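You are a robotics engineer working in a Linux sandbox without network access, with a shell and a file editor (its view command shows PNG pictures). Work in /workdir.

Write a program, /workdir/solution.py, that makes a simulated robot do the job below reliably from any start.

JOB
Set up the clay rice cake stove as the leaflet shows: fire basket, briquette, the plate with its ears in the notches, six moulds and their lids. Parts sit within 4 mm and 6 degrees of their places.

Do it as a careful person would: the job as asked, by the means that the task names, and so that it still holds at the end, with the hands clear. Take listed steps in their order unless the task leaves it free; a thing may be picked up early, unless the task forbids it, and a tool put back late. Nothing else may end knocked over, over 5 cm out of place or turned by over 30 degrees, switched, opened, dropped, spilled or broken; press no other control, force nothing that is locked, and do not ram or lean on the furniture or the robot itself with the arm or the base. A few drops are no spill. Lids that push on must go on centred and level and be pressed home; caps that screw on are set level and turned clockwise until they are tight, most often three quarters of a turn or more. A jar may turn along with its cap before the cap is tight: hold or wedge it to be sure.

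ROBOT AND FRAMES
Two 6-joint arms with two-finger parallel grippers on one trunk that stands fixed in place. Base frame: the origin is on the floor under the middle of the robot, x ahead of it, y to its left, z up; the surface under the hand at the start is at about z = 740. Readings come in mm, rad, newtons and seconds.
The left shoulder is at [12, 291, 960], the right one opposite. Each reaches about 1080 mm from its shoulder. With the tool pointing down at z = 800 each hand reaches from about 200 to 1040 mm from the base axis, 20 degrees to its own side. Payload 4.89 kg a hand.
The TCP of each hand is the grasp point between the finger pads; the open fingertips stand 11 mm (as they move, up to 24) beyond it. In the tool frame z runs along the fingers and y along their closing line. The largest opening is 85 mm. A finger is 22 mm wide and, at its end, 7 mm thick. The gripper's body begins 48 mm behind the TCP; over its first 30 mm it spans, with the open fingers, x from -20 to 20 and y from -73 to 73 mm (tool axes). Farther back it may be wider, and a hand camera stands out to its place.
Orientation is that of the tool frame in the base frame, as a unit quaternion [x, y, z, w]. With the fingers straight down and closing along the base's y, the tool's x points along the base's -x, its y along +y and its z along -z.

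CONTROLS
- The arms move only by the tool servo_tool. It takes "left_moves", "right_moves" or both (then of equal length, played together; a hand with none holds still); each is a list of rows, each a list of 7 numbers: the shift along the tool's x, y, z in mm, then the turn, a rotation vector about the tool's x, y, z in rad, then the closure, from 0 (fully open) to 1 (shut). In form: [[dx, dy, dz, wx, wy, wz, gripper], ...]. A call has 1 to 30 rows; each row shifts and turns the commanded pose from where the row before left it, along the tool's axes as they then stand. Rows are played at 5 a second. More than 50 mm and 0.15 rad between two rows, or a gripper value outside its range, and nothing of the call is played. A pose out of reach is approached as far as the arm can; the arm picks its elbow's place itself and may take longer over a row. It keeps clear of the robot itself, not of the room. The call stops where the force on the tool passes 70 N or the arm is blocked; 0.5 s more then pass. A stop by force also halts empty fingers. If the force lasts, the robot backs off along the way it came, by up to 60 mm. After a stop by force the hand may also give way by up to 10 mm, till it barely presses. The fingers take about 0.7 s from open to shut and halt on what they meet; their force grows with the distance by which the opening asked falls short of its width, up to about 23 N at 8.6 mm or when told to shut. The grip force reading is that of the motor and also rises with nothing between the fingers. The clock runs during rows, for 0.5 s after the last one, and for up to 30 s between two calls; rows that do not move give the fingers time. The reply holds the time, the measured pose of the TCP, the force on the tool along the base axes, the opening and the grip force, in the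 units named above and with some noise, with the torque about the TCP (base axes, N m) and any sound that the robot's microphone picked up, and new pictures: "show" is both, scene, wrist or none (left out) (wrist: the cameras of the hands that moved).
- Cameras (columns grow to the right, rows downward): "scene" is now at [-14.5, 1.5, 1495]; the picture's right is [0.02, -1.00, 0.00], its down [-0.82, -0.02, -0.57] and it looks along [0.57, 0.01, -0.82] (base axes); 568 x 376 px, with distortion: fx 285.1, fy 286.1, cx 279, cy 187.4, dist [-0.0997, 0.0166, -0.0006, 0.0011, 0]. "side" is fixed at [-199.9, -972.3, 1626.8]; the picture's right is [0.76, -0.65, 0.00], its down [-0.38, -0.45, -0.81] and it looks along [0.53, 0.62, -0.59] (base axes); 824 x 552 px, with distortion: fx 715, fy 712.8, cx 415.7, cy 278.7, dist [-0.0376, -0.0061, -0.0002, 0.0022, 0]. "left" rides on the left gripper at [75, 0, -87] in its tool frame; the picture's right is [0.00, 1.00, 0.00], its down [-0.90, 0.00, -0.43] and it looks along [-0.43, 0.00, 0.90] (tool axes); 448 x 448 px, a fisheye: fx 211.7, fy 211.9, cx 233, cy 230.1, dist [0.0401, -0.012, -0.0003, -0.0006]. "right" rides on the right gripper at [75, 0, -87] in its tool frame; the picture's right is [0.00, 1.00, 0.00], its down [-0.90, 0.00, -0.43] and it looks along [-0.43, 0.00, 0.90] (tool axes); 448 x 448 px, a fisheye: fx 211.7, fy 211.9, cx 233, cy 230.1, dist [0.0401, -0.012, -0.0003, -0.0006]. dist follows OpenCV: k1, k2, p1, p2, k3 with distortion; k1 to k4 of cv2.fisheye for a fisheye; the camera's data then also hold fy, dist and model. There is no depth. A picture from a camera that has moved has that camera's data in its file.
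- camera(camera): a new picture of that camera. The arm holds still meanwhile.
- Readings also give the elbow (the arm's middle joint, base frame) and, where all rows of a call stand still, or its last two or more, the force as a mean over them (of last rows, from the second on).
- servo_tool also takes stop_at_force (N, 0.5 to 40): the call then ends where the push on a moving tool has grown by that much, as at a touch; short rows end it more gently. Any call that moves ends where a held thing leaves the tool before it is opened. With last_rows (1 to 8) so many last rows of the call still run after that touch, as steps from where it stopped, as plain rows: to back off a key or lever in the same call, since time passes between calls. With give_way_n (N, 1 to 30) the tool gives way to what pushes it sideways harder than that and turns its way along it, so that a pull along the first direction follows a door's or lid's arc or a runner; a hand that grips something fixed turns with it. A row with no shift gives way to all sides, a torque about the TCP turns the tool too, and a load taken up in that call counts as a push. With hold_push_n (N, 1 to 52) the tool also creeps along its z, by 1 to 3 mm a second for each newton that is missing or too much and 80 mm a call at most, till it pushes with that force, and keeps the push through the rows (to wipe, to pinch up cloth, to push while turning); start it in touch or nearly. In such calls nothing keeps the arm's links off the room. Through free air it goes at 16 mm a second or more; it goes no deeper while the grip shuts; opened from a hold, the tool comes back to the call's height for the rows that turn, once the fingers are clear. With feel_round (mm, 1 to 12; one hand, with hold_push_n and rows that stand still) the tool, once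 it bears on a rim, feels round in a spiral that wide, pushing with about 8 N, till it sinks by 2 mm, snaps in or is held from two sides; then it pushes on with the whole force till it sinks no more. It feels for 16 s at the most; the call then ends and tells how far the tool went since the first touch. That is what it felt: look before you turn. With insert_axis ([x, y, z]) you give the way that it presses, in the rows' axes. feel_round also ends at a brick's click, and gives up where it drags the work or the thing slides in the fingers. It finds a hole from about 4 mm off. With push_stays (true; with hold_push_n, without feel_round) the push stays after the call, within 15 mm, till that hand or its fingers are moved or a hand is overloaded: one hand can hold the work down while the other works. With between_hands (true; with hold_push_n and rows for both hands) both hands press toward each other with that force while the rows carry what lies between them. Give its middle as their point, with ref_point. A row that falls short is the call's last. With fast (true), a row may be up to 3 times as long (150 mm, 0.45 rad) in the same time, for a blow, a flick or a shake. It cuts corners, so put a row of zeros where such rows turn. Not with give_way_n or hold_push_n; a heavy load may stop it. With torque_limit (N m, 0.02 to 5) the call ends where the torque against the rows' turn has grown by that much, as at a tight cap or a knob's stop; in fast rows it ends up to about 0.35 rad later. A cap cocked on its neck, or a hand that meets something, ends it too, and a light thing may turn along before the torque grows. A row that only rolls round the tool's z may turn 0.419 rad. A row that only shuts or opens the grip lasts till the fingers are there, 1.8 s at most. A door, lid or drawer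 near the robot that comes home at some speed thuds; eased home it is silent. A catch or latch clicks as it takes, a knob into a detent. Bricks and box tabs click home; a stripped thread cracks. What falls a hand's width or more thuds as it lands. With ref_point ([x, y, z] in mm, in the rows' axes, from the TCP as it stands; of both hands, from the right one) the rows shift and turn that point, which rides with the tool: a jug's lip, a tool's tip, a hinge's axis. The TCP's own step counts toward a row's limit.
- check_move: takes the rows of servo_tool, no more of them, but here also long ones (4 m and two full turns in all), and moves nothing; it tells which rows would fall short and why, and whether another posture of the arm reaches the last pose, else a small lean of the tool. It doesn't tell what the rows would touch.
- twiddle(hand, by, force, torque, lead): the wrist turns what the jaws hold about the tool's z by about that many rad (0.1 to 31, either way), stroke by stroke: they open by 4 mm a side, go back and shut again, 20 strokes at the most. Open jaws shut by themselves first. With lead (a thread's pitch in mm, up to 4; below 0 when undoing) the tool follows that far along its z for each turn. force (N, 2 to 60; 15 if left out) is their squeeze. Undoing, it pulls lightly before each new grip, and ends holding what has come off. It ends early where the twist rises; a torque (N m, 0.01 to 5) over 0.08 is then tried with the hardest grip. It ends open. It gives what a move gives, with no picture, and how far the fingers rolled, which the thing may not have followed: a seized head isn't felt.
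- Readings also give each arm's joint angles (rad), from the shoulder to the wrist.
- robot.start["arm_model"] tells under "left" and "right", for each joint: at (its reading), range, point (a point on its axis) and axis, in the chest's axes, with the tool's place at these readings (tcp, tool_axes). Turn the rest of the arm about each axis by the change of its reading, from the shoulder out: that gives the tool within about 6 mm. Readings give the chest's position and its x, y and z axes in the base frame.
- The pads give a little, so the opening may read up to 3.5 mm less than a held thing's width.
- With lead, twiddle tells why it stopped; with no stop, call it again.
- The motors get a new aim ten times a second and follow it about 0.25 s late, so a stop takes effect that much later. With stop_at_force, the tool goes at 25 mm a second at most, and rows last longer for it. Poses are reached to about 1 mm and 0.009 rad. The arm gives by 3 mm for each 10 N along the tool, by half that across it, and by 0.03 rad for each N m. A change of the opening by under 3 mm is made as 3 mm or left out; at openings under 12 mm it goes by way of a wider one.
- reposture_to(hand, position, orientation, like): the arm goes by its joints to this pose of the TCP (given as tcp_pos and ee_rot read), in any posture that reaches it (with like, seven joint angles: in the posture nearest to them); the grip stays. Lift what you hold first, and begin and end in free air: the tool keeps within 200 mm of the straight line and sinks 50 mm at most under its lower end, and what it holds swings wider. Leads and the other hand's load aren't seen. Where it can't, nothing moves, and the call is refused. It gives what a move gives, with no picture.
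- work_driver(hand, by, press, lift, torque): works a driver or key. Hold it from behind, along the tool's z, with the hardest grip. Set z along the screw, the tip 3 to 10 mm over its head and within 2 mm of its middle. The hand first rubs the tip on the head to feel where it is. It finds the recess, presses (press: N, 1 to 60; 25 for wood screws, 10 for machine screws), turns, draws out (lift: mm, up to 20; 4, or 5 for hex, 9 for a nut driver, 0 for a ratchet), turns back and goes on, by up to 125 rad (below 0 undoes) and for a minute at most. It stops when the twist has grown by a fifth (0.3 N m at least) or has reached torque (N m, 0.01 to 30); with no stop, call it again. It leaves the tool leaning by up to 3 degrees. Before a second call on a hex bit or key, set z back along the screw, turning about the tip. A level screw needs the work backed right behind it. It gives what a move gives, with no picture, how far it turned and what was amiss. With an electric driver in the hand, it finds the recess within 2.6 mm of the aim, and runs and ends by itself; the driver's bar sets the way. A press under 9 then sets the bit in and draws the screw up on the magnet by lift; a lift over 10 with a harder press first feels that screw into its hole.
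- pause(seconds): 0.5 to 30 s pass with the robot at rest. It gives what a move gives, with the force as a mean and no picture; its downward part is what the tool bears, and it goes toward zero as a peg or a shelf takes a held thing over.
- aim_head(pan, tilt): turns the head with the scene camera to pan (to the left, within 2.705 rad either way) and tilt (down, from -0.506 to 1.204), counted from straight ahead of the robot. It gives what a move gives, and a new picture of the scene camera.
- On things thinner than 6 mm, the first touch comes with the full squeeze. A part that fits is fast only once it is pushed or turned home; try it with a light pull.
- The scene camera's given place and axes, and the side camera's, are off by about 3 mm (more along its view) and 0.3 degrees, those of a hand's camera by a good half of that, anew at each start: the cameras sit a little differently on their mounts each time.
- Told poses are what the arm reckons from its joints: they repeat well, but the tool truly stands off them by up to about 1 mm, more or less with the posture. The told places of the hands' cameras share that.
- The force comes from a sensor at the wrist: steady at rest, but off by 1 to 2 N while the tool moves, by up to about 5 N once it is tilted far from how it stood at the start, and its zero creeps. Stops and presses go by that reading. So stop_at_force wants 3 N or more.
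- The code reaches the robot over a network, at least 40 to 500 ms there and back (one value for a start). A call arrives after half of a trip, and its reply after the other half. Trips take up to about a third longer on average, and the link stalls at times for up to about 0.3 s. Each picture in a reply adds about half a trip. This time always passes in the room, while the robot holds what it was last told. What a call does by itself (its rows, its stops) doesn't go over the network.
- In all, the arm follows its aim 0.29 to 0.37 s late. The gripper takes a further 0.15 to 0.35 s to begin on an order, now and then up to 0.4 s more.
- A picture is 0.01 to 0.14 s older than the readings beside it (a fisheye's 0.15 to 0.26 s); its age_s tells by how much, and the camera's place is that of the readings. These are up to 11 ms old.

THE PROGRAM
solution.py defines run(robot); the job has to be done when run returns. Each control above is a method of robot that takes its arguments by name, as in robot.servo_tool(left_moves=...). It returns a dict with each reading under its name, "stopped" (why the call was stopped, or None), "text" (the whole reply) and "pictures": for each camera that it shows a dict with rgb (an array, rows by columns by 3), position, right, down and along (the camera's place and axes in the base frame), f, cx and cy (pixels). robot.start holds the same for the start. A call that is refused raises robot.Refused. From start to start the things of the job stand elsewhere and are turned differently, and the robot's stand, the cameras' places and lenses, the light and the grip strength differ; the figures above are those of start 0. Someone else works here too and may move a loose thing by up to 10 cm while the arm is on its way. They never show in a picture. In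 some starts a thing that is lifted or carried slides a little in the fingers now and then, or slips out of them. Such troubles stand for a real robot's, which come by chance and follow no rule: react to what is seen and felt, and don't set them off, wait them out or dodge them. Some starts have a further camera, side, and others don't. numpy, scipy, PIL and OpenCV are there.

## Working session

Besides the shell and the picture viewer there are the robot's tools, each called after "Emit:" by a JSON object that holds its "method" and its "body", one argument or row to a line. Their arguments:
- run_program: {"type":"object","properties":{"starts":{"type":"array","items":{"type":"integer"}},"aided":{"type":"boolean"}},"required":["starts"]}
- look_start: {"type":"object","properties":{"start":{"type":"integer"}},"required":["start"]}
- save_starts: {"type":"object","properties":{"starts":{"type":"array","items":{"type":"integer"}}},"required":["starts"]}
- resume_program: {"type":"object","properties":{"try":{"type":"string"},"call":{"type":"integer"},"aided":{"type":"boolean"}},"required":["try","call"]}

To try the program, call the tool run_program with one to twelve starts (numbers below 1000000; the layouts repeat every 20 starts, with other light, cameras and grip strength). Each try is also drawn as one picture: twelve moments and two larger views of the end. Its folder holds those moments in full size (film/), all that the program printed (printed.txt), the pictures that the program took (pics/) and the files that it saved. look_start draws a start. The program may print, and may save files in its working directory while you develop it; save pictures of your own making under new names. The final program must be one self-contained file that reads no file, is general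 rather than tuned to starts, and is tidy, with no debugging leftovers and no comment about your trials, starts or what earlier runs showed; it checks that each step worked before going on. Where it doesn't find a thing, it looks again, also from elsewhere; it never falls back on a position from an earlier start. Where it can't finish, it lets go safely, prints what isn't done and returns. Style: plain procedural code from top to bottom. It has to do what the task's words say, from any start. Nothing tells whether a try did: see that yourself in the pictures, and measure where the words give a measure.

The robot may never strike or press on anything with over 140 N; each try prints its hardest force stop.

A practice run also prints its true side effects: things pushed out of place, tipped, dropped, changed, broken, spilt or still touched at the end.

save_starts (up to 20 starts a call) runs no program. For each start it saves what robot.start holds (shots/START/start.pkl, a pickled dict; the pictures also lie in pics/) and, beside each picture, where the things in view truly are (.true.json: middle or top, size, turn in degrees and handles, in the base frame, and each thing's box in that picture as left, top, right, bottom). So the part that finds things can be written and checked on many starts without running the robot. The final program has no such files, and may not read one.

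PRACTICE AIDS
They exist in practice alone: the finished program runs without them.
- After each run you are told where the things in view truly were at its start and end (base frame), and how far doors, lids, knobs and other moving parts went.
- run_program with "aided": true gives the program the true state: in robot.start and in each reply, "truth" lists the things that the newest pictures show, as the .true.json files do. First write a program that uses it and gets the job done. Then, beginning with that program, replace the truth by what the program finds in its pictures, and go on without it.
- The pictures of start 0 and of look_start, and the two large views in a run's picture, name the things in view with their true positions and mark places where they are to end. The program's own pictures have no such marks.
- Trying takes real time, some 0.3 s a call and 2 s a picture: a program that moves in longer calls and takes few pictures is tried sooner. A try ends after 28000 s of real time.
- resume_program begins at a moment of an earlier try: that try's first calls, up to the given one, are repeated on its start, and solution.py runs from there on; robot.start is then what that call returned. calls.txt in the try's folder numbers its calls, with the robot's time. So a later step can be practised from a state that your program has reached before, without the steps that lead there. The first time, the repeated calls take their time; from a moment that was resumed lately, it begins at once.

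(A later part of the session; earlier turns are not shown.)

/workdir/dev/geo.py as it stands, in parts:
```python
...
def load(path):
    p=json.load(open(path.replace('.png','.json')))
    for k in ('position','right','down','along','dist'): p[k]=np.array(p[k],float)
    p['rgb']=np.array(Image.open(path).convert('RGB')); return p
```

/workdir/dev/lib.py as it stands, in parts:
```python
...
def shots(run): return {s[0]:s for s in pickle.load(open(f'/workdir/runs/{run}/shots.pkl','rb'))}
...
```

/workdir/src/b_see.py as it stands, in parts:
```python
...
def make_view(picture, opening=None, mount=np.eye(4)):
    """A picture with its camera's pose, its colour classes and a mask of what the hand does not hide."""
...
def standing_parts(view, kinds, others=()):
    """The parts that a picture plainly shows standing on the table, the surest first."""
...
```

View /workdir/runs/009_start0/film.png

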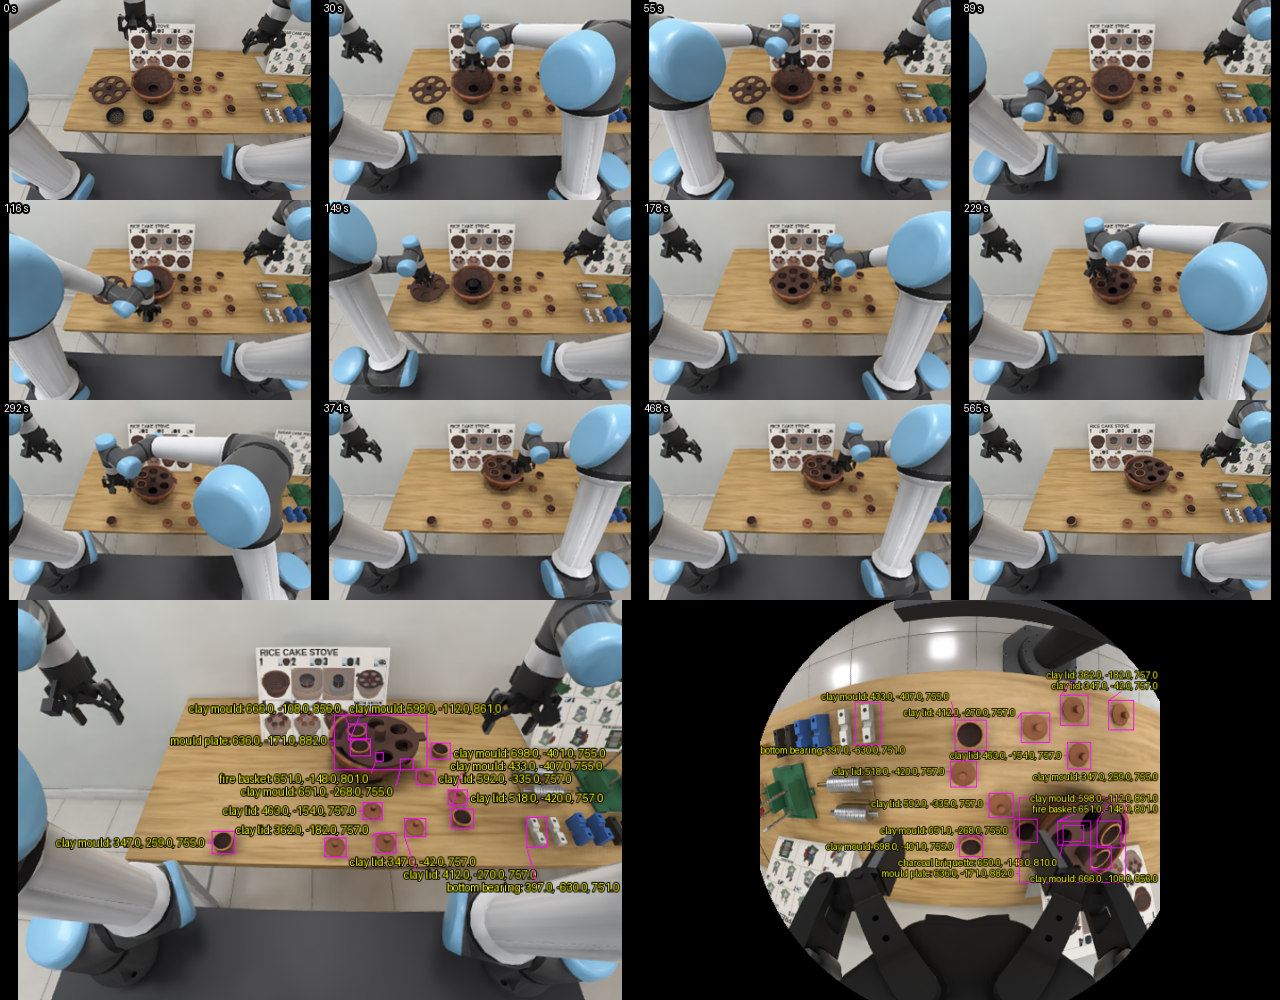

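```bash
cd /workdir && head -120 runs/009_start0/log.txt | cut -c1-260
```

```text
   2.6    move right True 3 [ 480.  -411.3 1070.     0.     0.    -0.     0. ] top 1119 miss [ 0.2 -0.2  0.3 -0.1 -0.2 -0.  -0. ] F [0.0, 0.2, 0.7] op 85.2 
   6.1    move left True 7 [ 573.8  308.7 1040.     0.     0.    -0.     0. ] top 1127 miss [ 0.1 -0.8  0.1  0.   0.   0.1  0. ] F [-0.2, 0.0, -0.1] op 85.2 
   9.4    move left True 7 [ 480.   488.7 1070.     0.     0.    -0.     0. ] top 1070 miss [-0.5 -0.3  0.   0.   0.   0.1  0. ] F [-0.2, -0.5, -0.5] op 85.2 
  11.9    move right True 6 [ 573.8 -291.3 1040.     0.     0.    -0.     0. ] top 1070 miss [-0.2  0.6  0.  -0.1 -0.2 -0.  -0. ] F [-0.4, -0.3, 0.2] op 85.2 
  16.4    move right True 8 [560.4 -36.  955.  -85.    0.   -0.    0. ] top 1040 miss [ 0.   0.1  1.2 -0.1 -0.1  0.1 -0. ] F [-0.5, -0.2, 0.4] op 85.2 
  23.1    move right True 13 [560.4 113.4 955.   85.   -0.   -0.    0. ] top 955 miss [-0.1  0.2  1.   0.1  0.2  0.  -0. ] F [-0.3, -0.4, -0.2] op 85.2 
  27.5    move right True 8 [628.8  38.7 955.    0.    0.   -0.    0. ] top 955 miss [-0.2 -0.3  1.1  0.   0.   0.1  0. ] F [-0.3, 0.2, 0.1] op 85.2 
  30.2    move right True 4 [578.8  38.7 900.    0.    0.   -0.    0. ] top 955 miss [-0.5  0.   0.7  0.1  0.1  0.1 -0. ] F [0.2, -0.2, 0.4] op 85.2 
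  30.2 mount right [0.2 1.9 1.1] [0.6 1.  2.5] err [-0.3 -0.8  0.1] tilt 0/0 yaw -0.2
  36.6    move right True 12 [ 480.  -410.8 1070.     0.     0.    -0.     0. ] top 1070 miss [ 0.1 -1.4 -0.9  0.1  0.1  0.1 -0. ] F [0.4, 0.7, 0.4] op 85.2 
  41.5    move left True 10 [563.3 113.9 955.   85.   -0.   -0.    0. ] top 1070 miss [-0.5 -0.6  0.3 -0.1  0.2  0.   0. ] F [0.0, -0.1, 0.5] op 85.2 
  48.2    move left True 13 [563.3 -35.6 955.  -85.    0.   -0.    0. ] top 955 miss [-0.3 -0.2  0.3  0.2 -0.1  0.1 -0. ] F [0.4, -0.1, 0.0] op 85.2 
  52.5    move left True 8 [631.7  39.2 955.    0.    0.   -0.    0. ] top 955 miss [-0.5  0.   0.2  0.  -0.2  0.2  0. ] F [-0.1, -0.3, 0.2] op 85.2 
  55.4    move left True 4 [581.7  39.2 900.    0.    0.   -0.    0. ] top 955 miss [-0.1  0.   0.5  0.  -0.2  0.2  0. ] F [0.4, 0.1, 0.1] op 85.2 
  55.4 mount left [0.9 2.  0.5] [-0.8  0.9  1.1] err [-0.4  0.8 -0. ] tilt 0/0 yaw 0.0
  55.4 survey Counter({'lid': 6, 'mould': 6, 'briquette': 3, 'brazier': 1, 'plate': 1}) err [-0.4  0.8 -0. ] tilt 0/0 yaw 0.0
  68.6    move left True 3 [ 631.6   40.8 1040.     0.     0.    -0.     0. ] top 1040 miss [-1.  -0.4  0.5  0.  -0.2  0.2  0. ] F [-0.5, -0.3, 0.3] op 85.2 
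  73.7    move left True 7 [ 631.6  290.8 1040.     0.     0.    -0.     0. ] top 1040 miss [-0.5 -0.5  0.   0.   0.   0.2  0. ] F [0.0, -0.3, 0.3] op 85.2 
  73.7 PLAN ('basket', 0) left [377.1 241.7 740. ] tilt 0 (array([377.1, 290.3, 781.4,   0. , -11. ,  -0. ,  -0. ]), 26, np.True_) cpu 3.3
  83.6    move left True 8 [377.1 298.9 825.5   0.  -11.   -0.   -0. ] top 1040 miss [-0.  -0.5 -0.3 -0.  -0.1  0.   0. ] F [-0.1, -0.6, 1.0] op 25.6 
  87.1    move left True 2 [376.5 290.8 781.4   0.  -11.   -0.   -0. ] top 821 miss [-0.4 -0.   0.2 -0.  -0.   0.1  0. ] F [-0.1, -0.6, 0.8] op 25.6 
  88.8    forget basket [376.5 242.1 740. ]
  90.5    move left True 1 [376.5 290.8 806.4   0.  -11.   -0.   -0. ] top 806 miss [ 0.2 -0.3 -0.1 -0.   0.2  0.1  0. ] F [0.1, -0.1, -2.6] op 5.6 
  90.5   load (array([  0.7, -37.6,  52.3]), array([ -0.1, -12.8]), 'err [-2.   0.2 -0.1] tilt 2/3', 'sup 0.66')
  90.5 take True [376.5 242.1 740. ] cpu 0.6
  96.2    move left True 13 [557.1  89.1 917.7   0.  -12.9  -0.1   0. ] top 918 miss [-0.1 -0.2  0.1 -0.   0.1  0.   0. ] F [-0.1, 0.0, -1.8] op 5.6 
  96.2   load (array([ -0.1, -37.1,  51.9]), array([  0.7, -13.9]), 'err [-1.1  0.9  0.4] tilt 2/1', 'sup 0.67')
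  96.2   stove True sup 0.91 err [-0.5  0.9 -0. ] tilt 0/0 yaw 0.0
 102.5    move left False 10 [556.9  89.4 817.2   0.1 -14.1   0.7   0. ] top 916 miss [ 0.1 -0.7  8.5  0.  -0.2  0.1 -0. ] F [0.1, -0.4, -1.7] op 5.6 stopped in row 17 (left hand): the force on the tool changed by as much as was asked; the 
 102.5   gap 0.5
 105.9    move left True 1 [557.6  99.8 869.3   0.1 -14.2   0.8  -0. ] top 869 miss [-0.7  0.1 -0.2  0.   0.   0.   0. ] F [-0.2, -0.4, 1.1] op 14.0 
 105.9   seat ('basket', 0) (array([-0.4, -0.3]), 'err [-1.9  1.5 -0. ] tilt 0/0') [0.71, 0.77] target err [-1.5  1.9 -0. ] tilt 0/0
 105.9 PLAN ('briquette', 0) left [383.5  63.2 740. ] tilt 0 (array([383.5,  63.2, 782.3,   0. ,   0. ,  -0. ,   0. ]), 80, np.True_) cpu 3.4
 113.0    move left True 6 [383.5  63.2 827.3   0.    0.   -0.    0. ] top 899 miss [-0.8  0.5 -0.6  0.2 -0.2  0.   0. ] F [-0.2, 0.1, 0.2] op 80.0 
 116.4    move left True 2 [381.3  63.3 782.3   0.    0.   -0.    0. ] top 822 miss [-0.5  0.5 -0.3  0.2 -0.1  0.   0. ] F [-0.2, 0.1, 0.3] op 80.0 
 118.9    forget briquette [381.3  63.3 740. ]
 120.6    move left True 1 [381.3  63.3 807.3   0.    0.   -0.    0. ] top 807 miss [-0.5  0.6 -0.6  0.2  0.1 -0.   0. ] F [0.1, -0.4, -1.3] op 58.0 
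 120.6   load (array([-1.5,  0.6, 43.2]), array([ 1.2, -0.1]), 'err [-1.1  1.6 -1.6] tilt 1/0', 'sup 0.81')
 120.6 take True [381.3  63.3 740. ] cpu 0.5
 125.5    move left True 10 [555.7  40.4 918.3 -15.   -0.1   1.2  -0. ] top 919 miss [-0.7  0.5 -0.3  0.3  0.4 -0.  -0. ] F [-0.5, -0.2, -0.6] op 58.0 
 125.5   load (array([-1. ,  0.5, 43.2]), array([0.9, 0.5]), 'err [-0.6  0.6 -1.2] tilt 0/1', 'sup 0.84')
 125.5   stove True sup 0.87 err [-0.9  1.  -0. ] tilt 0/0 yaw 0.0
 131.5    move left False 10 [555.6  40.2 823.2 -15.    0.5   0.9  -0. ] top 916 miss [-0.3 -0.   7.1 -0.2 -0.1 -0.2  0. ] F [-0.1, 0.4, 0.6] op 58.0 stopped in row 16 (left hand): the force on the tool changed by as much as was asked; the 
 131.5   gap -0.9
 134.8    move left True 1 [555.8  39.8 875.3 -15.2   0.4   0.7   0. ] top 875 miss [-0.1  0.1  0.2  0.   0.6  0.2  0. ] F [-0.1, -0.4, 0.1] op 66.0 
 134.8   seat ('briquette', 0) (array([-0.8,  0.3]), 'err [-1.7  1.3 -0. ] tilt 0/0') [0.88, 0.91] target err [-0.9  1.  -0. ] tilt 0/0
 134.8 PLAN ('plate', 0) left [576.4 321.6 740. ] tilt 0 (array([576.4, 321.6, 783.2,   1.6,  -0. ,  -0. ,  -0. ]), 60, np.True_) cpu 1.8
 141.4    move left True 8 [576.4 321.6 828.2   1.6  -0.   -0.   -0. ] top 896 miss [-0.7  0.3  1.8  0.1  0.3 -0.2  0. ] F [0.0, -0.2, 0.0] op 60.0 
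 144.7    move left True 2 [576.8 322.4 783.2   1.5  -0.   -0.    0. ] top 823 miss [-1.1  0.8  1.8  0.2  0.3 -0.1  0. ] F [-0.3, 0.2, 0.4] op 60.0 
 146.6    forget plate [576.8 322.4 740. ]
 148.4    move left True 1 [576.8 322.4 808.2   1.5  -0.   -0.    0. ] top 808 miss [-0.8  0.8  1.4  0.2  0.3 -0.   0. ] F [-0.5, 0.2, -6.1] op 30.8 
 148.4   load (array([-0.8,  0.3, 45.2]), array([-0.7,  0.3]), 'err [ 0.1  0.8 -0.1] tilt 1/0 yaw -0.4', 'sup 0.89')
 148.4 take True [576.8 322.4 740. ] cpu 0.4
 154.1    move left True 14 [554.8  40.4 920.2   0.2   0.3  -0.7   0. ] top 920 miss [-0.1 -0.3  0.4  0.3  0.1  0.3 -0. ] F [-0.2, 0.0, -6.1] op 30.8 
 154.1   load (array([-1. ,  0.7, 45.5]), array([-0.2,  0.3]), 'err [-0.1  1.1 -0.4] tilt 0/1 yaw 0.4', 'sup 0.89')
 154.1   stove True sup 0.91 err [-0.5  1.3 -0. ] tilt 0/0 yaw 0.0
 158.0    move left False 10 [555.4  40.3 880.4   0.1   0.3  -0.2   0. ] top 918 miss [ 1.1 -0.2  8.   0.4  0.1 -0.1 -0. ] F [0.1, -0.1, -5.3] op 30.8 stopped in row 11 (left hand): the force on the tool changed by as much as was asked; the 
 158.0   gap -0.0
 161.3    move left True 1 [556.2  39.7 933.4   0.5   0.5  -0.3  -0. ] top 933 miss [-0.7 -0.1  0.5 -0.   0.3  0.2  0. ] F [0.0, -0.2, 0.2] op 50.4 
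 161.3   seat ('plate', 0) (array([ 0.4, -0.4]), 'err [-0.   0.8  0.4] tilt 0/0 yaw 0.4') [0.88, 0.88] target err [-0.4  1.2  0.5] tilt 0/0 yaw 0.0
 168.1    move left True 12 [ 480.   491.3 1070.     0.     0.    -0.     0. ] top 1070 miss [ 0.8 -0.7  2.5 -0.1  0.1  0.1  0. ] F [0.0, -0.1, 0.2] op 85.2 
 168.1 PLAN ('mould', 2) right [ 568.6 -148.9  740. ] tilt 0 (array([ 568.6, -148.9,  775.7,   90. ,    0. ,   -0. ,    0. ]), 76, np.True_) cpu 5.6
 178.5    move right True 8 [ 568.6 -148.9  820.7   90.     0.    -0.     0. ] top 1070 miss [-0.8 -0.8 -0.8 -0.1  0.2  0.  -0. ] F [0.3, -0.3, 0.5] op 76.4 
 182.0    move right True 2 [ 568.9 -150.4  775.7   90.     0.    -0.     0. ] top 816 miss [-1.2 -0.2 -0.5 -0.1  0.2  0.  -0. ] F [0.0, -0.4, 0.8] op 76.0 
 184.4    forget mould [ 568.9 -150.4  740. ]
 186.1    move right True 1 [ 568.9 -150.4  800.7   90.     0.    -0.     0. ] top 801 miss [-1.1 -0.2 -1.  -0.1  0.2  0.  -0. ] F [0.2, -0.1, -0.3] op 56.4 
 186.1   load (array([-0.3,  0.3, 35.5]), array([-0.1,  0.3]), 'err [-0.6 -0.3  0.2] tilt 0/0', 'sup 0.84')
 186.1 take True [ 568.9 -150.4  740. ] cpu 0.5
 191.7    move right True 13 [592.9 103.  910.5  60.4   0.3  -0.1   0. ] top 945 miss [-0.5 -1.2 -0.5  0.2  0.4 -0.   0. ] F [-0.1, -0.2, -0.2] op 56.4 
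 191.7   load (array([-0. , -0.4, 35.1]), array([-0.4,  0.4]), 'err [-0.5 -1.  -0.1] tilt 0/0', 'sup 0.97')
 191.7   stove True sup 0.89 err [ 0.2 -0.6  0.5] tilt 0/0 yaw 0.1
 195.3    move right False 10 [593.  101.8 863.   60.1   0.4  -0.4  -0. ] top 908 miss [-0.9 -1.1 11.1  0.   0.3  0.2  0. ] F [-0.3, 0.2, 1.2] op 56.4 stopped in row 8 (right hand): the force on the tool changed by as much as was asked; the 
 195.3   gap 3.1
 198.7    move right True 1 [592.5 100.3 919.1  60.1   0.7  -0.1  -0. ] top 919 miss [-0.4  0.4  0.  -0.  -0.1 -0.2 -0. ] F [0.4, -0.3, -0.3] op 66.4 
 198.7   seat ('mould', 2) (array([-1.1, -0.9]), 'err [ 0.1 -1.  -0. ] tilt 0/0') [0.91, 0.91] target err [ 1.2 -0.1 -0. ] tilt 0/0
 198.7 PLAN ('mould', 3) right [ 673.1 -141.   740. ] tilt 0 (array([ 673.1, -141. ,  775.7,    0. ,    0. ,   -0. ,    0. ]), 76, np.True_) cpu 5.0
 208.9    move right True 8 [ 673.1 -141.   820.7    0.     0.    -0.     0. ] top 919 miss [ 0.2  0.1 -0.3  0.2  0.2 -0.1  0. ] F [0.4, -0.3, 0.4] op 76.4 
 212.2    move right True 2 [ 672.7 -140.9  775.7    0.     0.    -0.     0. ] top 816 miss [ 0.1  0.  -0.3  0.2  0.2 -0.1  0. ] F [0.1, -0.1, 0.7] op 76.4 
 214.7    forget mould [ 672.7 -140.9  740. ]
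 216.3    move right True 1 [ 672.7 -140.9  800.7    0.     0.    -0.     0. ] top 801 miss [ 0.1  0.3 -0.7  0.2  0.2 -0.1  0. ] F [0.2, -0.4, -0.6] op 57.6 
 216.3   load (array([-0.1, -0.8, 35.6]), array([0.2, 0.3]), 'err [-0.1 -1.3  0.4] tilt 0/0', 'sup 0.85')
 216.3 take True [ 672.7 -140.9  740. ] cpu 0.5
 222.2    move right True 14 [521.3 102.4 910.6 -29.9   0.3   0.2  -0. ] top 945 miss [ 0.1 -0.4 -0.5  0.   0.3 -0.1  0. ] F [0.1, -0.9, 0.2] op 57.6 
 222.2   load (array([ 0.2, -0.9, 35.3]), array([-0.2,  0.3]), 'err [-1.1 -0.5 -0.2] tilt 0/0', 'sup 0.97')
 222.2   stove True sup 0.81 err [-0.1 -1.4  0.5] tilt 0/0 yaw 0.2
 226.0    move right False 10 [521.  101.6 863.3 -29.8   0.3  -0.2   0. ] top 909 miss [ 0.   0.3 10.3 -0.1  0.1 -0.4 -0. ] F [0.6, 0.3, 1.1] op 57.6 stopped in row 9 (right hand): the force on the tool changed by as much as was asked; the 
 226.0   gap 2.3
 229.3    move right True 1 [520.4 101.9 918.6 -29.9   0.4  -0.6  -0. ] top 919 miss [ 0.5 -0.2  0.1  0.  -0.1 -0.   0. ] F [0.5, -0.3, 0.1] op 66.8 
 229.3   seat ('mould', 3) (array([ 0.2, -0.2]), 'err [-0.3 -1.2 -0. ] tilt 0/0') [0.91, 0.92] target err [-0.5 -1.  -0. ] tilt 0/0
 229.3 PLAN ('mould', 1) right [ 572.6 -229.8  740. ] tilt 0 (array([ 572.6, -229.8,  775.7,    0. ,    0. ,   -0. ,    0. ]), 76, np.True_) cpu 5.4
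 240.0    move right True 9 [ 572.6 -229.8  820.7    0.     0.    -0.     0. ] top 923 miss [ 0.9  0.3 -2.   0.5 -0.   0.  -0. ] F [0.5, 0.3, 0.9] op 75.6 
 243.4    move right True 2 [ 572.9 -230.3  775.7    0.     0.    -0.     0. ] top 816 miss [ 0.9 -0.1 -1.5  0.5 -0.   0.  -0. ] F [0.3, -0.3, 0.6] op 75.6 
 245.8    forget mould [ 572.9 -230.3  740. ]
 247.5    move right True 1 [ 572.9 -230.3  800.7    0.     0.    -0.     0. ] top 801 miss [ 0.5  0.  -2.   0.5  0.1 -0.  -0. ] F [0.4, 0.1, -0.5] op 55.2 
 247.5   load (array([ 0.4, -0.8, 34.1]), array([0.4, 0.1]), 'err [-0.1 -1.   0.6] tilt 0/0', 'sup 0.86')
 247.5 take True [ 572.9 -230.3  740. ] cpu 0.5
 253.0    move right True 14 [629.9  39.4 909.1 -14.8   0.1   0.4  -0. ] top 913 miss [ 0.   0.3 -0.5  0.5  0.1  0.4  0. ] F [0.2, -0.3, 0.1] op 55.2 
 253.0   load (array([ 0.8, -0.9, 34.2]), array([ 0.1, -0. ]), 'err [-0.4 -0.8  0.4] tilt 1/1', 'sup 0.96')
 253.0   stove True sup 0.88 err [-0.  -0.8  0.5] tilt 0/0 yaw 0.0
 256.6    move right False 10 [630.3  39.9 862.2 -15.   -0.    0.1   0. ] top 907 miss [ 0.1  0.3 11.8  0.1  0.3  0.2 -0. ] F [0.3, 0.6, 1.0] op 55.2 stopped in row 8 (right hand): the force on the tool changed by as much as was asked; the 
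 256.6   gap 3.8
 258.4    move right True 1 [630.4  40.2 909.1 -14.8   0.3   0.3  -0. ] top 909 miss [-0.4 -0.4 -0.3  0.   0.   0.   0. ] F [0.4, -0.1, -0.8] op 55.2 
 258.4   load (array([ 0.7, -0.7, 33.7]), array([-0.1,  0.1]), 'err [-0.9 -0.6  0.1] tilt 0/0', 'sup 0.96')
 258.4   stove True sup 0.88 err [ 0.1 -0.9  0.5] tilt 0/0 yaw 0.0
 262.0    move right False 10 [630.   39.4 861.7 -15.    0.1  -0.1  -0. ] top 907 miss [ 0.5 -0.  12.3  0.1 -0.2  0.2  0. ] F [0.1, 0.3, 1.7] op 55.2 stopped in row 8 (right hand): the force on the tool changed by as much as was asked; the 
 262.0   gap 4.3
 263.9    move right True 1 [630.5  39.4 909.1 -14.8  -0.1   0.1  -0. ] top 909 miss [-0.3 -0.3 -0.7  0.  -0.1 -0.   0. ] F [0.2, 0.2, -0.5] op 55.2 
 263.9   load (array([ 0.9, -0.9, 33.7]), array([-0.1, -0.1]), 'err [-1.  -0.7  0.7] tilt 0/0', 'sup 0.95')
 263.9   stove True sup 0.89 err [ 0.1 -1.1  0.5] tilt 0/0 yaw 0.0
 267.6    move right False 10 [629.9  39.8 861.7 -15.   -0.1  -0.   -0. ] top 907 miss [-0.4  0.1 12.2 -0.3  0.1 -0.3  0. ] F [0.0, 0.1, 0.9] op 55.2 stopped in row 8 (right hand): the force on the tool changed by as much as was asked; the 
 267.6   gap 4.2
 269.4    move right True 1 [629.5  39.9 909.1 -15.3   0.   -0.3   0. ] top 909 miss [ 0.1  0.  -0.2  0.   0.   0.   0. ] F [0.1, -0.1, -0.8] op 55.2 
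 275.2    move right True 17 [349.5 260.2 798.7  -0.   -0.1  -0.1  -0. ] top 935 miss [-1.  -1.3  0.4  0.   0.1  0.4  0. ] F [-0.1, 0.1, -0.3] op 55.2 
 275.2   load (array([ 0.6, -0.8, 34.2]), array([ 0.3, -0. ]), 'err [-0.3 -0.9 -0.1] tilt 0/0', 'sup 0.93')
 277.1    move right True 1 [349.3 260.  794.2   0.   -0.    0.3   0. ] top 794 miss [-0.9 -1.2  1.  -0.   0.   0.  -0. ] F [0.3, 0.2, 0.1] op 55.2 
 279.8    move right False 10 [349.3 260.  766.2   0.   -0.    0.3   0. ] top 792 miss [-1.6 -0.9  8.2 -0.   0.   0.  -0. ] F [0.2, 0.3, 1.7] op 55.2 stopped in row 10 (right hand): the force on the tool changed by as much as was asked; the
 279.8   gap 0.2
 283.1    move right True 1 [348.  259.1 819.4   0.    0.    0.3   0. ] top 819 miss [-0.3 -0.3  0.  -0.   0.1 -0.   0. ] F [0.1, 0.0, 0.1] op 66.4 
 283.1 LET GO
 286.3    move right True 5 [452.6 311.3 890.    0.    0.   -0.    0. ] top 890 miss [ 0.1 -0.1 -0.6  0.   0.   0.3  0. ] F [0.5, 0.4, 0.1] op 85.2 
```

```bash
cd /workdir && sed -n 121,200p runs/009_start0/log.txt | cut -c1-250
```

```text
 289.1    move right True 5 [356.9 258.3 890.    0.    0.   -0.    0. ] top 890 miss [ 0.7 -0.4 -0.1 -0.   0.1  0.3  0. ] F [0.9, 0.2, 0.1] op 85.2 
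 291.8    move right True 5 [454.4 202.  890.    0.    0.   -0.    0. ] top 890 miss [ 0.8 -0.4 -0.4 -0.   0.1  0.3  0. ] F [0.2, 0.6, 0.3] op 85.2 
 291.8   lying mould [346.9 258.3 750. ] [346.5 258.  739.8] q 0.70 err [-0.4 -0.9 -0.2] tilt 1/0 cpu 2.6
 291.8 INSPECT [346.9 258.3 740.2] missing [] farther [array([456.9,  53.3, 770. ]), array([441.9,  93.3, 800. ])]
 291.8 PLAN ('mould', 1) right [ 650.  -243.3  740. ] tilt 0 (array([ 650. , -243.3,  775.7,    0. ,    0. ,   -0. ,    0. ]), 76, np.True_) cpu 4.8
 304.7    move right False 12 [ 650.  -243.3  820.7    0.     0.    -0.     0. ] top 919 miss [-11.3  46.2  35.6   2.6   2.8  -2.8  -0. ] F [-1.7, 0.8, 4.7] op 83.6 stopped in row 17 (right hand): the force on the tool passed its limit at 73 N (the r
 304.7 take False [ 650.  -243.3  740. ] cpu 0.1
 304.7 PLAN ('mould', 1) right [ 650.  -243.3  740. ] tilt 0 (array([ 650. , -243.3,  775.7,    0. ,    0. ,   -0. ,    0. ]), 76, np.True_) cpu 5.3
 311.9    move right False 3 [ 650.  -243.3  820.7    0.     0.    -0.     0. ] top 856 miss [-1.7 10.  20.2  0.7 -0.2 -0.9 -0. ] F [-1.5, -4.3, 18.1] op 77.2 stopped in row 4 (right hand): the held thing left the tool; the commanded pose is now the
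 311.9 take False [ 650.  -243.3  740. ] cpu 0.0
 311.9 PLAN ('mould', 1) right [ 650.  -243.3  740. ] tilt 0 (array([ 650. , -243.3,  775.7,    0. ,    0. ,   -0. ,    0. ]), 76, np.True_) cpu 5.2
 319.2    move right False 3 [ 650.  -243.3  820.7    0.     0.    -0.     0. ] top 841 miss [-1.   5.9 10.7  0.1 -0.2 -1.  -0. ] F [-10.7, 11.8, 40.3] op 72.4 
 319.2 take False [ 650.  -243.3  740. ] cpu 0.0
 319.2 PLAN ('mould', 1) right [ 650.  -243.3  740. ] tilt 0 (array([ 650. , -243.3,  775.7,    0. ,    0. ,   -0. ,    0. ]), 76, np.True_) cpu 4.9
 326.1    move right False 3 [ 650.  -243.3  820.7    0.     0.    -0.     0. ] top 831 miss [ 1.   5.2 16.3  0.3 -1.1 -0.9 -0. ] F [-4.1, 6.6, 18.0] op 74.4 stopped in row 5 (right hand): the force on the tool passed its limit at 70 N (the reading
 326.1 take False [ 650.  -243.3  740. ] cpu 0.0
 326.1 PLAN ('mould', 1) right [ 650.  -243.3  740. ] tilt 0 (array([ 650. , -243.3,  775.7,    0. ,    0. ,   -0. ,    0. ]), 76, np.True_) cpu 5.3
 333.5    move right False 3 [ 650.  -243.3  820.7    0.     0.    -0.     0. ] top 837 miss [ 1.6  2.9 11.2  0.2  1.  -1.   0. ] F [-7.3, 13.8, 43.2] op 72.4 
 333.5 take False [ 650.  -243.3  740. ] cpu 0.0
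 333.5 PLAN ('mould', 1) right [ 650.  -243.3  740. ] tilt 0 (array([ 650. , -243.3,  775.7,    0. ,    0. ,   -0. ,    0. ]), 76, np.True_) cpu 4.8
 340.5    move right False 3 [ 650.  -243.3  820.7    0.     0.    -0.     0. ] top 832 miss [ 1.7  2.7 11.1  0.3  1.  -1.   0. ] F [-7.0, 18.4, 65.4] op 72.4 
 340.5 take False [ 650.  -243.3  740. ] cpu 0.0
 340.5 PLAN ('mould', 1) right [ 650.  -243.3  740. ] tilt 0 (array([ 650. , -243.3,  775.7,    0. ,    0. ,   -0. ,    0. ]), 76, np.True_) cpu 5.2
 347.3    move right False 3 [ 650.  -243.3  820.7    0.     0.    -0.     0. ] top 832 miss [ 2.9  2.1 17.7  0.6  0.8 -1.7 -0. ] F [-5.1, 0.8, 18.1] op 74.8 stopped in row 3 (right hand): the force on the tool passed its limit at 80 N (the reading
 347.3 take False [ 650.  -243.3  740. ] cpu 0.0
 347.3 PLAN ('mould', 1) right [ 650.  -243.3  740. ] tilt 0 (array([ 650. , -243.3,  775.7,    0. ,    0. ,   -0. ,    0. ]), 76, np.True_) cpu 4.9
 354.4    move right False 3 [ 650.  -243.3  820.7    0.     0.    -0.     0. ] top 838 miss [ 2.5  0.3 13.2  0.8  0.5 -0.5 -0. ] F [-3.0, -0.1, 45.8] op 73.6 
 354.4 take False [ 650.  -243.3  740. ] cpu 0.0
 354.4 PLAN ('mould', 1) right [ 650.  -243.3  740. ] tilt 0 (array([ 650. , -243.3,  775.7,    0. ,    0. ,   -0. ,    0. ]), 76, np.True_) cpu 4.9
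 361.2    move right False 3 [ 650.  -243.3  820.7    0.     0.    -0.     0. ] top 834 miss [ 2.7  1.  18.5  0.6  0.7 -0.8 -0. ] F [-4.5, 1.0, 17.6] op 75.2 stopped in row 5 (right hand): the force on the tool passed its limit at 74 N (the reading
 361.2 take False [ 650.  -243.3  740. ] cpu 0.0
 361.2 PLAN ('mould', 1) right [ 650.  -243.3  740. ] tilt 0 (array([ 650. , -243.3,  775.7,    0. ,    0. ,   -0. ,    0. ]), 76, np.True_) cpu 4.9
 368.3    move right False 3 [ 650.  -243.3  820.7    0.     0.    -0.     0. ] top 839 miss [ 2.2 -0.2 13.3  0.8  0.7 -1.  -0. ] F [-7.0, -0.2, 47.3] op 74.0 
 368.3 take False [ 650.  -243.3  740. ] cpu 0.0
 368.3 PLAN ('mould', 1) right [ 650.  -243.3  740. ] tilt 0 (array([ 650. , -243.3,  775.7,    0. ,    0. ,   -0. ,    0. ]), 76, np.True_) cpu 5.2
 375.4    move right False 3 [ 650.  -243.3  820.7    0.     0.    -0.     0. ] top 834 miss [ 2.6  0.2 19.   0.3  0.9 -1.4 -0. ] F [-5.2, 0.9, 16.4] op 75.2 stopped in row 5 (right hand): the force on the tool passed its limit at 75 N (the reading
 375.4 take False [ 650.  -243.3  740. ] cpu 0.0
 375.4 PLAN ('mould', 1) right [ 650.  -243.3  740. ] tilt 0 (array([ 650. , -243.3,  775.7,    0. ,    0. ,   -0. ,    0. ]), 76, np.True_) cpu 5.2
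 382.8    move right False 3 [ 650.  -243.3  820.7    0.     0.    -0.     0. ] top 840 miss [ 1.9 -1.1 14.   0.5  0.6 -0.7 -0. ] F [-7.5, -1.5, 48.0] op 74.0 
 382.8 take False [ 650.  -243.3  740. ] cpu 0.0
 382.8 PLAN ('mould', 1) right [ 650.  -243.3  740. ] tilt 0 (array([ 650. , -243.3,  775.7,    0. ,    0. ,   -0. ,    0. ]), 76, np.True_) cpu 5.8
 390.6    move right False 3 [ 650.  -243.3  820.7    0.     0.    -0.     0. ] top 835 miss [ 2.5 -1.2 18.   0.1  0.6 -0.8 -0. ] F [-5.6, -1.5, 17.2] op 76.0 stopped in row 5 (right hand): the force on the tool passed its limit at 79 N (the reading
 390.6 take False [ 650.  -243.3  740. ] cpu 0.0
 390.6 PLAN ('mould', 1) right [ 650.  -243.3  740. ] tilt 0 (array([ 650. , -243.3,  775.7,    0. ,    0. ,   -0. ,    0. ]), 76, np.True_) cpu 5.7
 398.4    move right False 3 [ 650.  -243.3  820.7    0.     0.    -0.     0. ] top 839 miss [ 1.8 -1.7 13.5  0.2  0.6 -0.6  0. ] F [-6.6, -7.2, 44.5] op 75.2 
 398.4 take False [ 650.  -243.3  740. ] cpu 0.0
 398.4 PLAN ('mould', 1) right [ 650.  -243.3  740. ] tilt 0 (array([ 650. , -243.3,  775.7,    0. ,    0. ,   -0. ,    0. ]), 76, np.True_) cpu 5.7
 406.0    move right False 3 [ 650.  -243.3  820.7    0.     0.    -0.     0. ] top 834 miss [ 2.2 -1.1 17.1  0.6  1.8 -0.9 -0. ] F [-3.6, 0.7, 13.5] op 75.6 stopped in row 5 (right hand): the force on the tool passed its limit at 75 N (the reading
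 406.0 take False [ 650.  -243.3  740. ] cpu 0.0
 406.0 PLAN ('mould', 1) right [ 650.  -243.3  740. ] tilt 0 (array([ 650. , -243.3,  775.7,    0. ,    0. ,   -0. ,    0. ]), 76, np.True_) cpu 6.0
 414.1    move right False 3 [ 650.  -243.3  820.7    0.     0.    -0.     0. ] top 838 miss [ 2.2 -1.6 13.2  0.3  0.5 -0.5 -0. ] F [-8.7, -4.7, 44.2] op 74.8 
 414.1 take False [ 650.  -243.3  740. ] cpu 0.0
 414.1 PLAN ('mould', 1) right [ 650.  -243.3  740. ] tilt 0 (array([ 650. , -243.3,  775.7,    0. ,    0. ,   -0. ,    0. ]), 76, np.True_) cpu 4.9
 420.9    move right False 3 [ 650.  -243.3  820.7    0.     0.    -0.     0. ] top 834 miss [ 2.4 -1.3 16.8  0.5  1.4 -0.7 -0. ] F [-4.1, 1.3, 13.4] op 75.6 stopped in row 5 (right hand): the force on the tool passed its limit at 73 N (the reading
 420.9 take False [ 650.  -243.3  740. ] cpu 0.0
 420.9 PLAN ('mould', 1) right [ 650.  -243.3  740. ] tilt 0 (array([ 650. , -243.3,  775.7,    0. ,    0. ,   -0. ,    0. ]), 76, np.True_) cpu 6.0
 429.1    move right False 3 [ 650.  -243.3  820.7    0.     0.    -0.     0. ] top 838 miss [ 2.2 -1.6 13.5  0.2  0.7 -0.5  0. ] F [-7.7, -4.2, 44.6] op 74.8 
 429.1 take False [ 650.  -243.3  740. ] cpu 0.0
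 429.1 PLAN ('mould', 1) right [ 650.  -243.3  740. ] tilt 0 (array([ 650. , -243.3,  775.7,    0. ,    0. ,   -0. ,    0. ]), 76, np.True_) cpu 5.7
 436.7    move right False 3 [ 650.  -243.3  820.7    0.     0.    -0.     0. ] top 834 miss [ 2.8 -1.1 17.   0.5  1.5 -1.  -0. ] F [-4.7, 1.1, 14.1] op 75.6 stopped in row 5 (right hand): the force on the tool passed its limit at 72 N (the reading
 436.7 take False [ 650.  -243.3  740. ] cpu 0.0
 436.7 PLAN ('mould', 1) right [ 650.  -243.3  740. ] tilt 0 (array([ 650. , -243.3,  775.7,    0. ,    0. ,   -0. ,    0. ]), 76, np.True_) cpu 5.7
 444.8    move right False 3 [ 650.  -243.3  820.7    0.     0.    -0.     0. ] top 838 miss [ 2.4 -1.8 13.5  0.2  0.7 -0.6  0. ] F [-4.7, -2.8, 43.5] op 74.8 
 444.8 take False [ 650.  -243.3  740. ] cpu 0.0
 444.8 PLAN ('mould', 1) right [ 650.  -243.3  740. ] tilt 0 (array([ 650. , -243.3,  775.7,    0. ,    0. ,   -0. ,    0. ]), 76, np.True_) cpu 5.5
 452.1    move right False 3 [ 650.  -243.3  820.7    0.     0.    -0.     0. ] top 834 miss [ 2.8 -1.5 17.   0.5  1.4 -0.6 -0. ] F [-4.8, 1.3, 13.9] op 75.6 stopped in row 5 (right hand): the force on the tool passed its limit at 72 N (the reading
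 452.1 take False [ 650.  -243.3  740. ] cpu 0.0
 452.1 PLAN ('mould', 1) right [ 650.  -243.3  740. ] tilt 0 (array([ 650. , -243.3,  775.7,    0. ,    0. ,   -0. ,    0. ]), 76, np.True_) cpu 5.6
 459.9    move right False 3 [ 650.  -243.3  820.7    0.     0.    -0.     0. ] top 838 miss [ 2.5 -1.6 13.3  0.2  0.8 -0.7  0. ] F [-4.3, -4.8, 40.1] op 74.8 
 459.9 take False [ 650.  -243.3  740. ] cpu 0.0
 459.9 PLAN ('mould', 1) right [ 650.  -243.3  740. ] tilt 0 (array([ 650. , -243.3,  775.7,    0. ,    0. ,   -0. ,    0. ]), 76, np.True_) cpu 5.8
 467.6    move right False 3 [ 650.  -243.3  820.7    0.     0.    -0.     0. ] top 834 miss [ 2.5 -1.  16.8  0.5  1.3 -0.7 -0. ] F [-4.5, 1.4, 13.7] op 75.6 stopped in row 5 (right hand): the force on the tool passed its limit at 72 N (the reading
 467.6 take False [ 650.  -243.3  740. ] cpu 0.0
 467.6 PLAN ('mould', 1) right [ 650.  -243.3  740. ] tilt 0 (array([ 650. , -243.3,  775.7,    0. ,    0. ,   -0. ,    0. ]), 76, np.True_) cpu 6.1
 476.0    move right False 3 [ 650.  -243.3  820.7    0.     0.    -0.     0. ] top 838 miss [ 2.4 -1.7 13.1 -0.   0.8 -0.7  0. ] F [-4.7, -2.6, 41.4] op 74.8 
 476.0 take False [ 650.  -243.3  740. ] cpu 0.0
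 476.0 PLAN ('mould', 1) right [ 650.  -243.3  740. ] tilt 0 (array([ 650. , -243.3,  775.7,    0. ,    0. ,   -0. ,    0. ]), 76, np.True_) cpu 5.9
 484.1    move right False 3 [ 650.  -243.3  820.7    0.     0.    -0.     0. ] top 834 miss [ 2.5 -1.  16.6 -0.1  1.6 -0.8  0. ] F [-5.1, 1.9, 13.5] op 75.2 stopped in row 5 (right hand): the force on the tool passed its limit at 71 N (the reading
 484.1 take False [ 650.  -243.3  740. ] cpu 0.0
 484.1 PLAN ('mould', 1) right [ 650.  -243.3  740. ] tilt 0 (array([ 650. , -243.3,  775.7,    0. ,    0. ,   -0. ,    0. ]), 76, np.True_) cpu 5.7
```

```bash
cd /workdir/dev && cat lib.py && cat > t20.py <<'E'
from lib import *
import pickle,sys
S=pickle.load(open('../runs/009_start0/shots.pkl','rb'))
ims=[]
for clock,hand,pic,truth,tool,op,mount,parts in S[:12]:
    v=make_view(pic,op,mount if mount is not None else np.eye(4))
    br=[p for p in S[11][7] if p['kind']=='brazier']
    f=standing_parts(v,['basket','briquette'],br)
    print(clock,hand,[(p['kind'],p['pose'][:2,3].round(),round(p['range'])) for p in f])
    ims.append(pic['rgb'])
print([(p['kind'],p['pose'][:2,3].round()) for p in S[10][7] if p['kind'] in('basket','briquette')])
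cv2.imwrite('a.png',np.vstack([np.hstack(ims[i:i+4]) for i in (0,4,8)])[...,::-1])
E
python3 t20.py
```

```text
import sys, pickle, json, glob, time
sys.path.insert(0,'/workdir/dev')
from PIL import Image
for _f in sorted(glob.glob('/workdir/src/[a-z]_*.py')): exec(compile(open(_f).read(),_f,'exec'))
from geo import mosaic, gamma, load
NAMES={'fire basket':'basket','charcoal briquette':'briquette','mould plate':'plate','clay mould':'mould','clay lid':'lid','clay brazier':'brazier'}
def tpose(t):
    k=NAMES[t['name']]
    return shift(t['centre'][0],t['centre'][1],t['foot_top_z'][0] if t['tilt']==0 else t['centre'][2]-SHAPES[k]['height']/2)@turn(z=t['yaw'])
def shots(run): return {s[0]:s for s in pickle.load(open(f'/workdir/runs/{run}/shots.pkl','rb'))}
def draw(view,kind,pose,scale=3,half=None,g=0.7,out=None):
    e=outline(kind,(invert(pose)@view['pose'])[:3,3]); px=project(view,apply(pose,e[0]))
    c=project(view,apply(pose,[0,0,SHAPES[kind]['height']/2]))
    half=half or int(np.abs(px-c).max()+10); out=out or 2*half*scale; scale=out/(2*half)
    M=np.array([[-scale,0,out/2+scale*c[0]],[0,-scale,out/2+scale*c[1]]])
    im=cv2.warpAffine(gamma(view['rgb'],g),M,(out,out),flags=cv2.INTER_CUBIC)
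    ok=sample(view['clear'],px[None])[0]>0.99
    for p,o in zip(px,ok):
        q=M@[p[0],p[1],1]; cv2.circle(im,(int(round(q[0])),int(round(q[1]))),1,(0,255,0) if o else (0,0,255),-1)
    return im
def classes(view):
    pal=np.array([[230,220,60],[255,60,0],[120,60,140],[0,0,0],[255,255,255]])
    im=np.dstack(view['colours'])@pal
    return (im*(0.5+0.5*view['clear'][...,None])+(1-view['clear'][...,None])*np.array([0,100,60])).astype(np.uint8)[::-1,::-1]
6.1 left [('briquette', array([381.,  61.]), 475), ('basket', array([375., 240.]), 413)]
11.9 right [('briquette', array([381.,  57.]), 534)]
16.4 right []
23.1 right [('briquette', array([368., 237.]), 407)]
27.5 right []
30.2 right []
41.5 left [('basket', array([379., 238.]), 404)]
48.2 left []
52.5 left []
55.4 left []
68.6 left [('briquette', array([383., 257.]), 477)]
73.7 left [('briquette', array([384.,  63.]), 484), ('basket', array([377., 242.]), 432)]
[('briquette', array([381.,  57.])), ('briquette', array([ 407., -926.])), ('briquette', array([364., 233.]))]
```

View /workdir/dev/a.png

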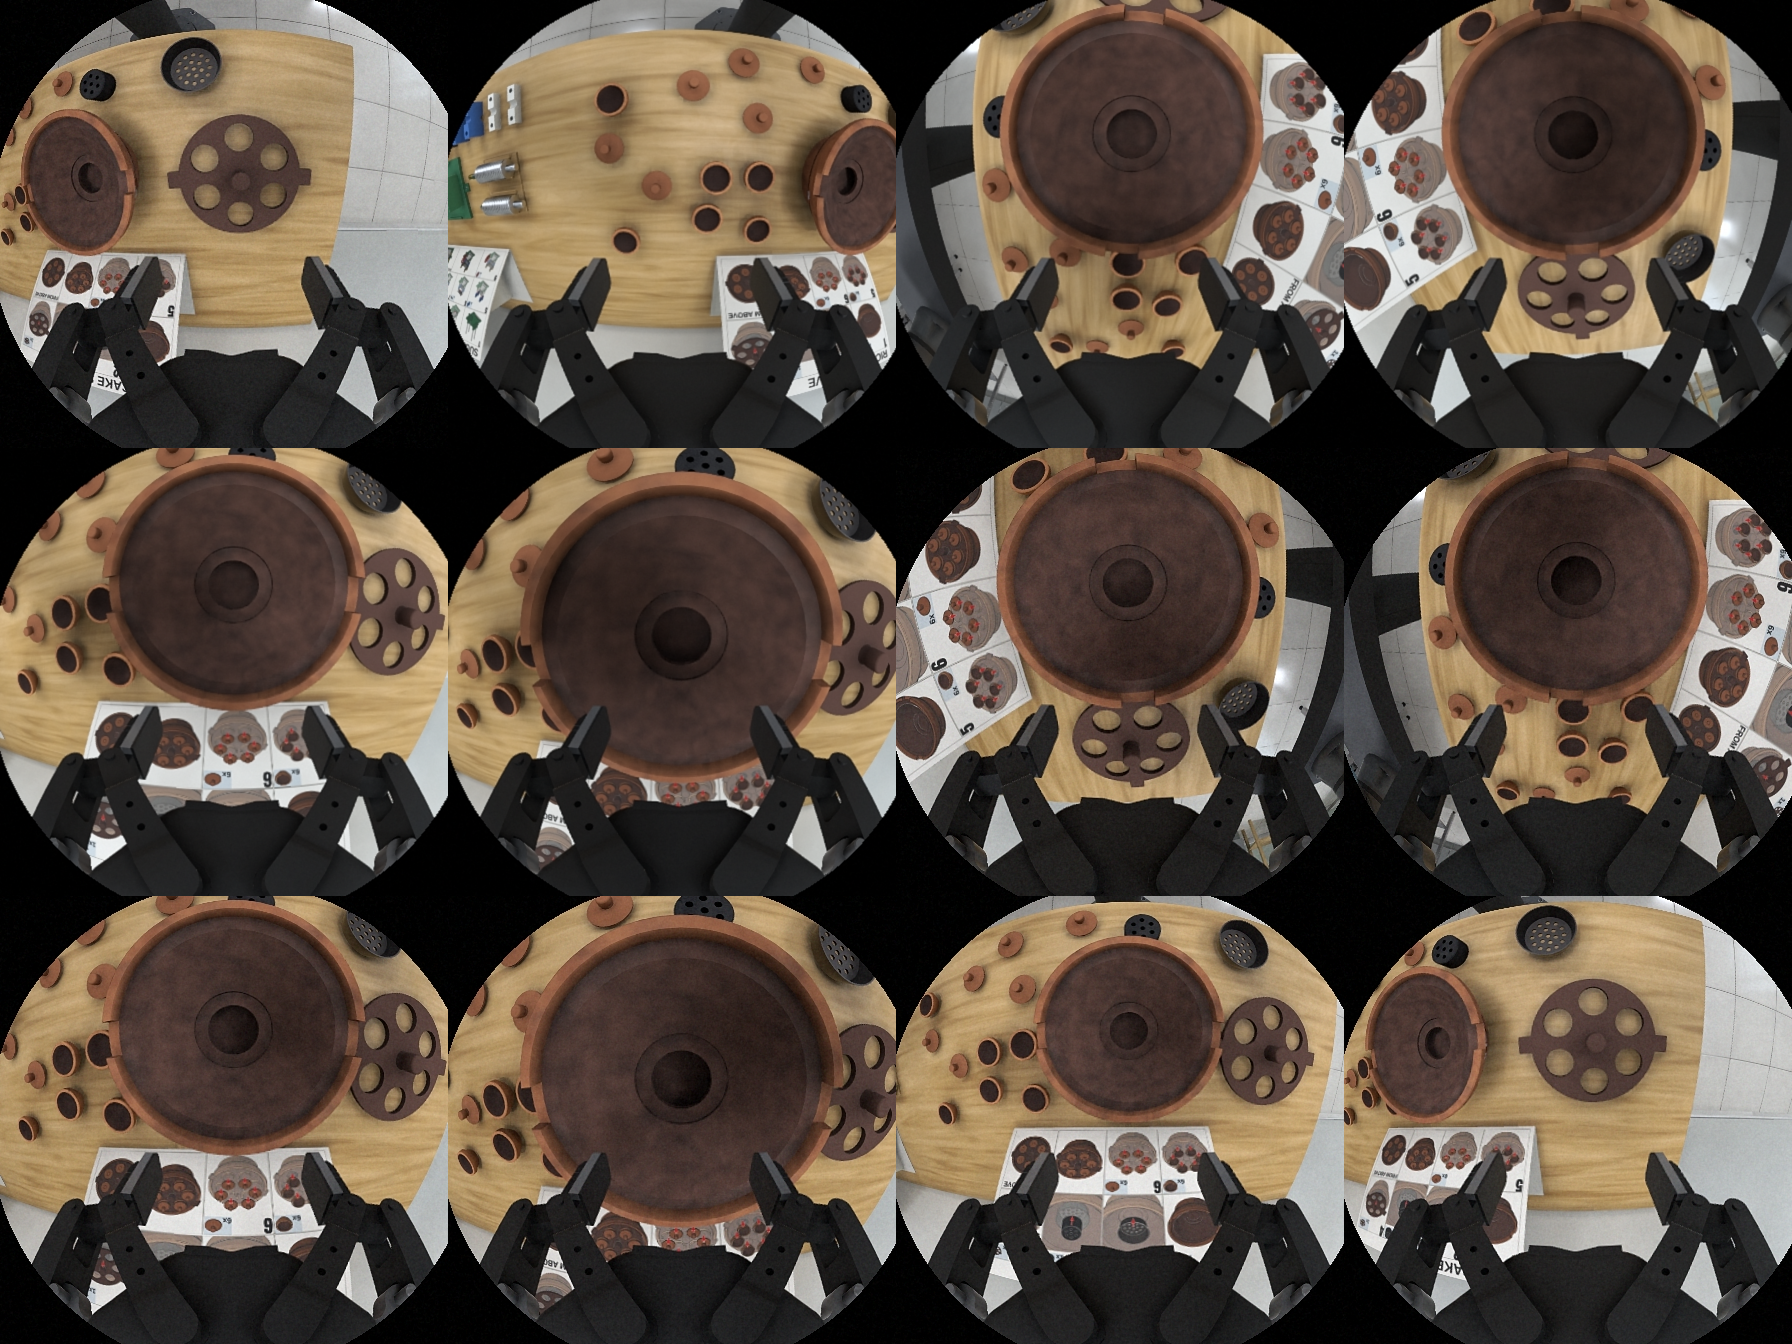

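```bash
cd /workdir/dev && cat t12.py; python3 - <<'E'
import pickle
S=pickle.load(open('../runs/006_start1/shots.pkl','rb'))
print([s[0] for s in S][:30], len(S))
E
```

```text
from lib import *
np.set_printoptions(precision=2,suppress=True,linewidth=200)
M=pickle.load(open('mounts.pkl','rb')); R_=[]; t0=time.time(); nv=0
for run in ['005_start0','006_start1','006_start9','006_start10']:
    S=shots(run)
    for name,(n,pic,T,p,R,o) in S.items():
        if p is None or not any(k in name for k in ('hover','after','survey','brazier','done')): continue
        hand='right' if ('mould' in name or 'lid' in name or 'right' in name) else 'left'
        v=make_view(pic,o,nudge(M[run,hand])); nv+=1
        TP=[{'kind':NAMES[t['name']],'pose':tpose(t),'tilt':t['tilt']} for t in T if t['name'] in NAMES]
        B=[t for t in TP if t['kind']=='brazier' or t['pose'][2,3]>745]
        F=standing_parts(v,['plate','basket','briquette','mould','lid'],B)
        tab=[t for t in TP if abs(t['pose'][2,3]-740)<1 and t['kind']!='brazier']
        for f in F:
            c=[t for t in tab if t['kind']==f['kind'] and apart(t['pose'],f['pose'])<20]
            R_.append((run,name,f['kind'],bool(c),apart(c[0]['pose'],f['pose']) if c else -1,*f['dbg'],apart(f['pose'],v['pose']),v['pose'][2,3]-740,f['pose'][:2,3]))
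        for t in tab:
            if not any(t['kind']==f['kind'] and apart(t['pose'],f['pose'])<20 for f in F) and apart(t['pose'],v['pose'])<1.45*(v['pose'][2,3]-740):
                c,sh=colour_match(v,t['kind'],t['pose'],B)
                if sh>.85: R_.append((run,name,t['kind'],None,0,0,c,sh,apart(t['pose'],v['pose']),v['pose'][2,3]-740,t['pose'][:2,3]))
print((time.time()-t0)/nv)
pickle.dump(R_,open('/tmp/det.pkl','wb'))
for k in ['plate','basket','briquette','mould','lid']:
    for flag in (True,False,None):
        a=np.array([r[4:10] for r in R_ if r[2]==k and r[3] is flag])
        if len(a): print(k,flag,len(a),'err',np.percentile(a[:,0],[50,95,100]),'sup',np.percentile(a[:,1],[0,5,50,95,100]),'col',np.percentile(a[:,2],[0,5,50,95,100]),'q',np.percentile(a[:,1]*a[:,2],[0,5,50,95,100]),'slant',np.percentile(a[:,4]/a[:,5],[0,50,100]))
['survey_right', 'survey_left', 'head', 'brazier0', 'brazier1', 'brazier2', 'basket_hover', 'basket_lift', 'basket_over', 'basket_after', 'briq_hover', 'briq_lift', 'briq_over', 'briq_after', 'plate_hover', 'plate_lift', 'plate_over', 'plate_after', 'plate_left', 'plate_right90', 'plate_right', 'mould0_hover', 'mould0_lift', 'mould0_over', 'mould0_after', 'mould1_hover', 'mould1_lift', 'mould1_over', 'mould1_after', 'mould2_hover'] 71
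```

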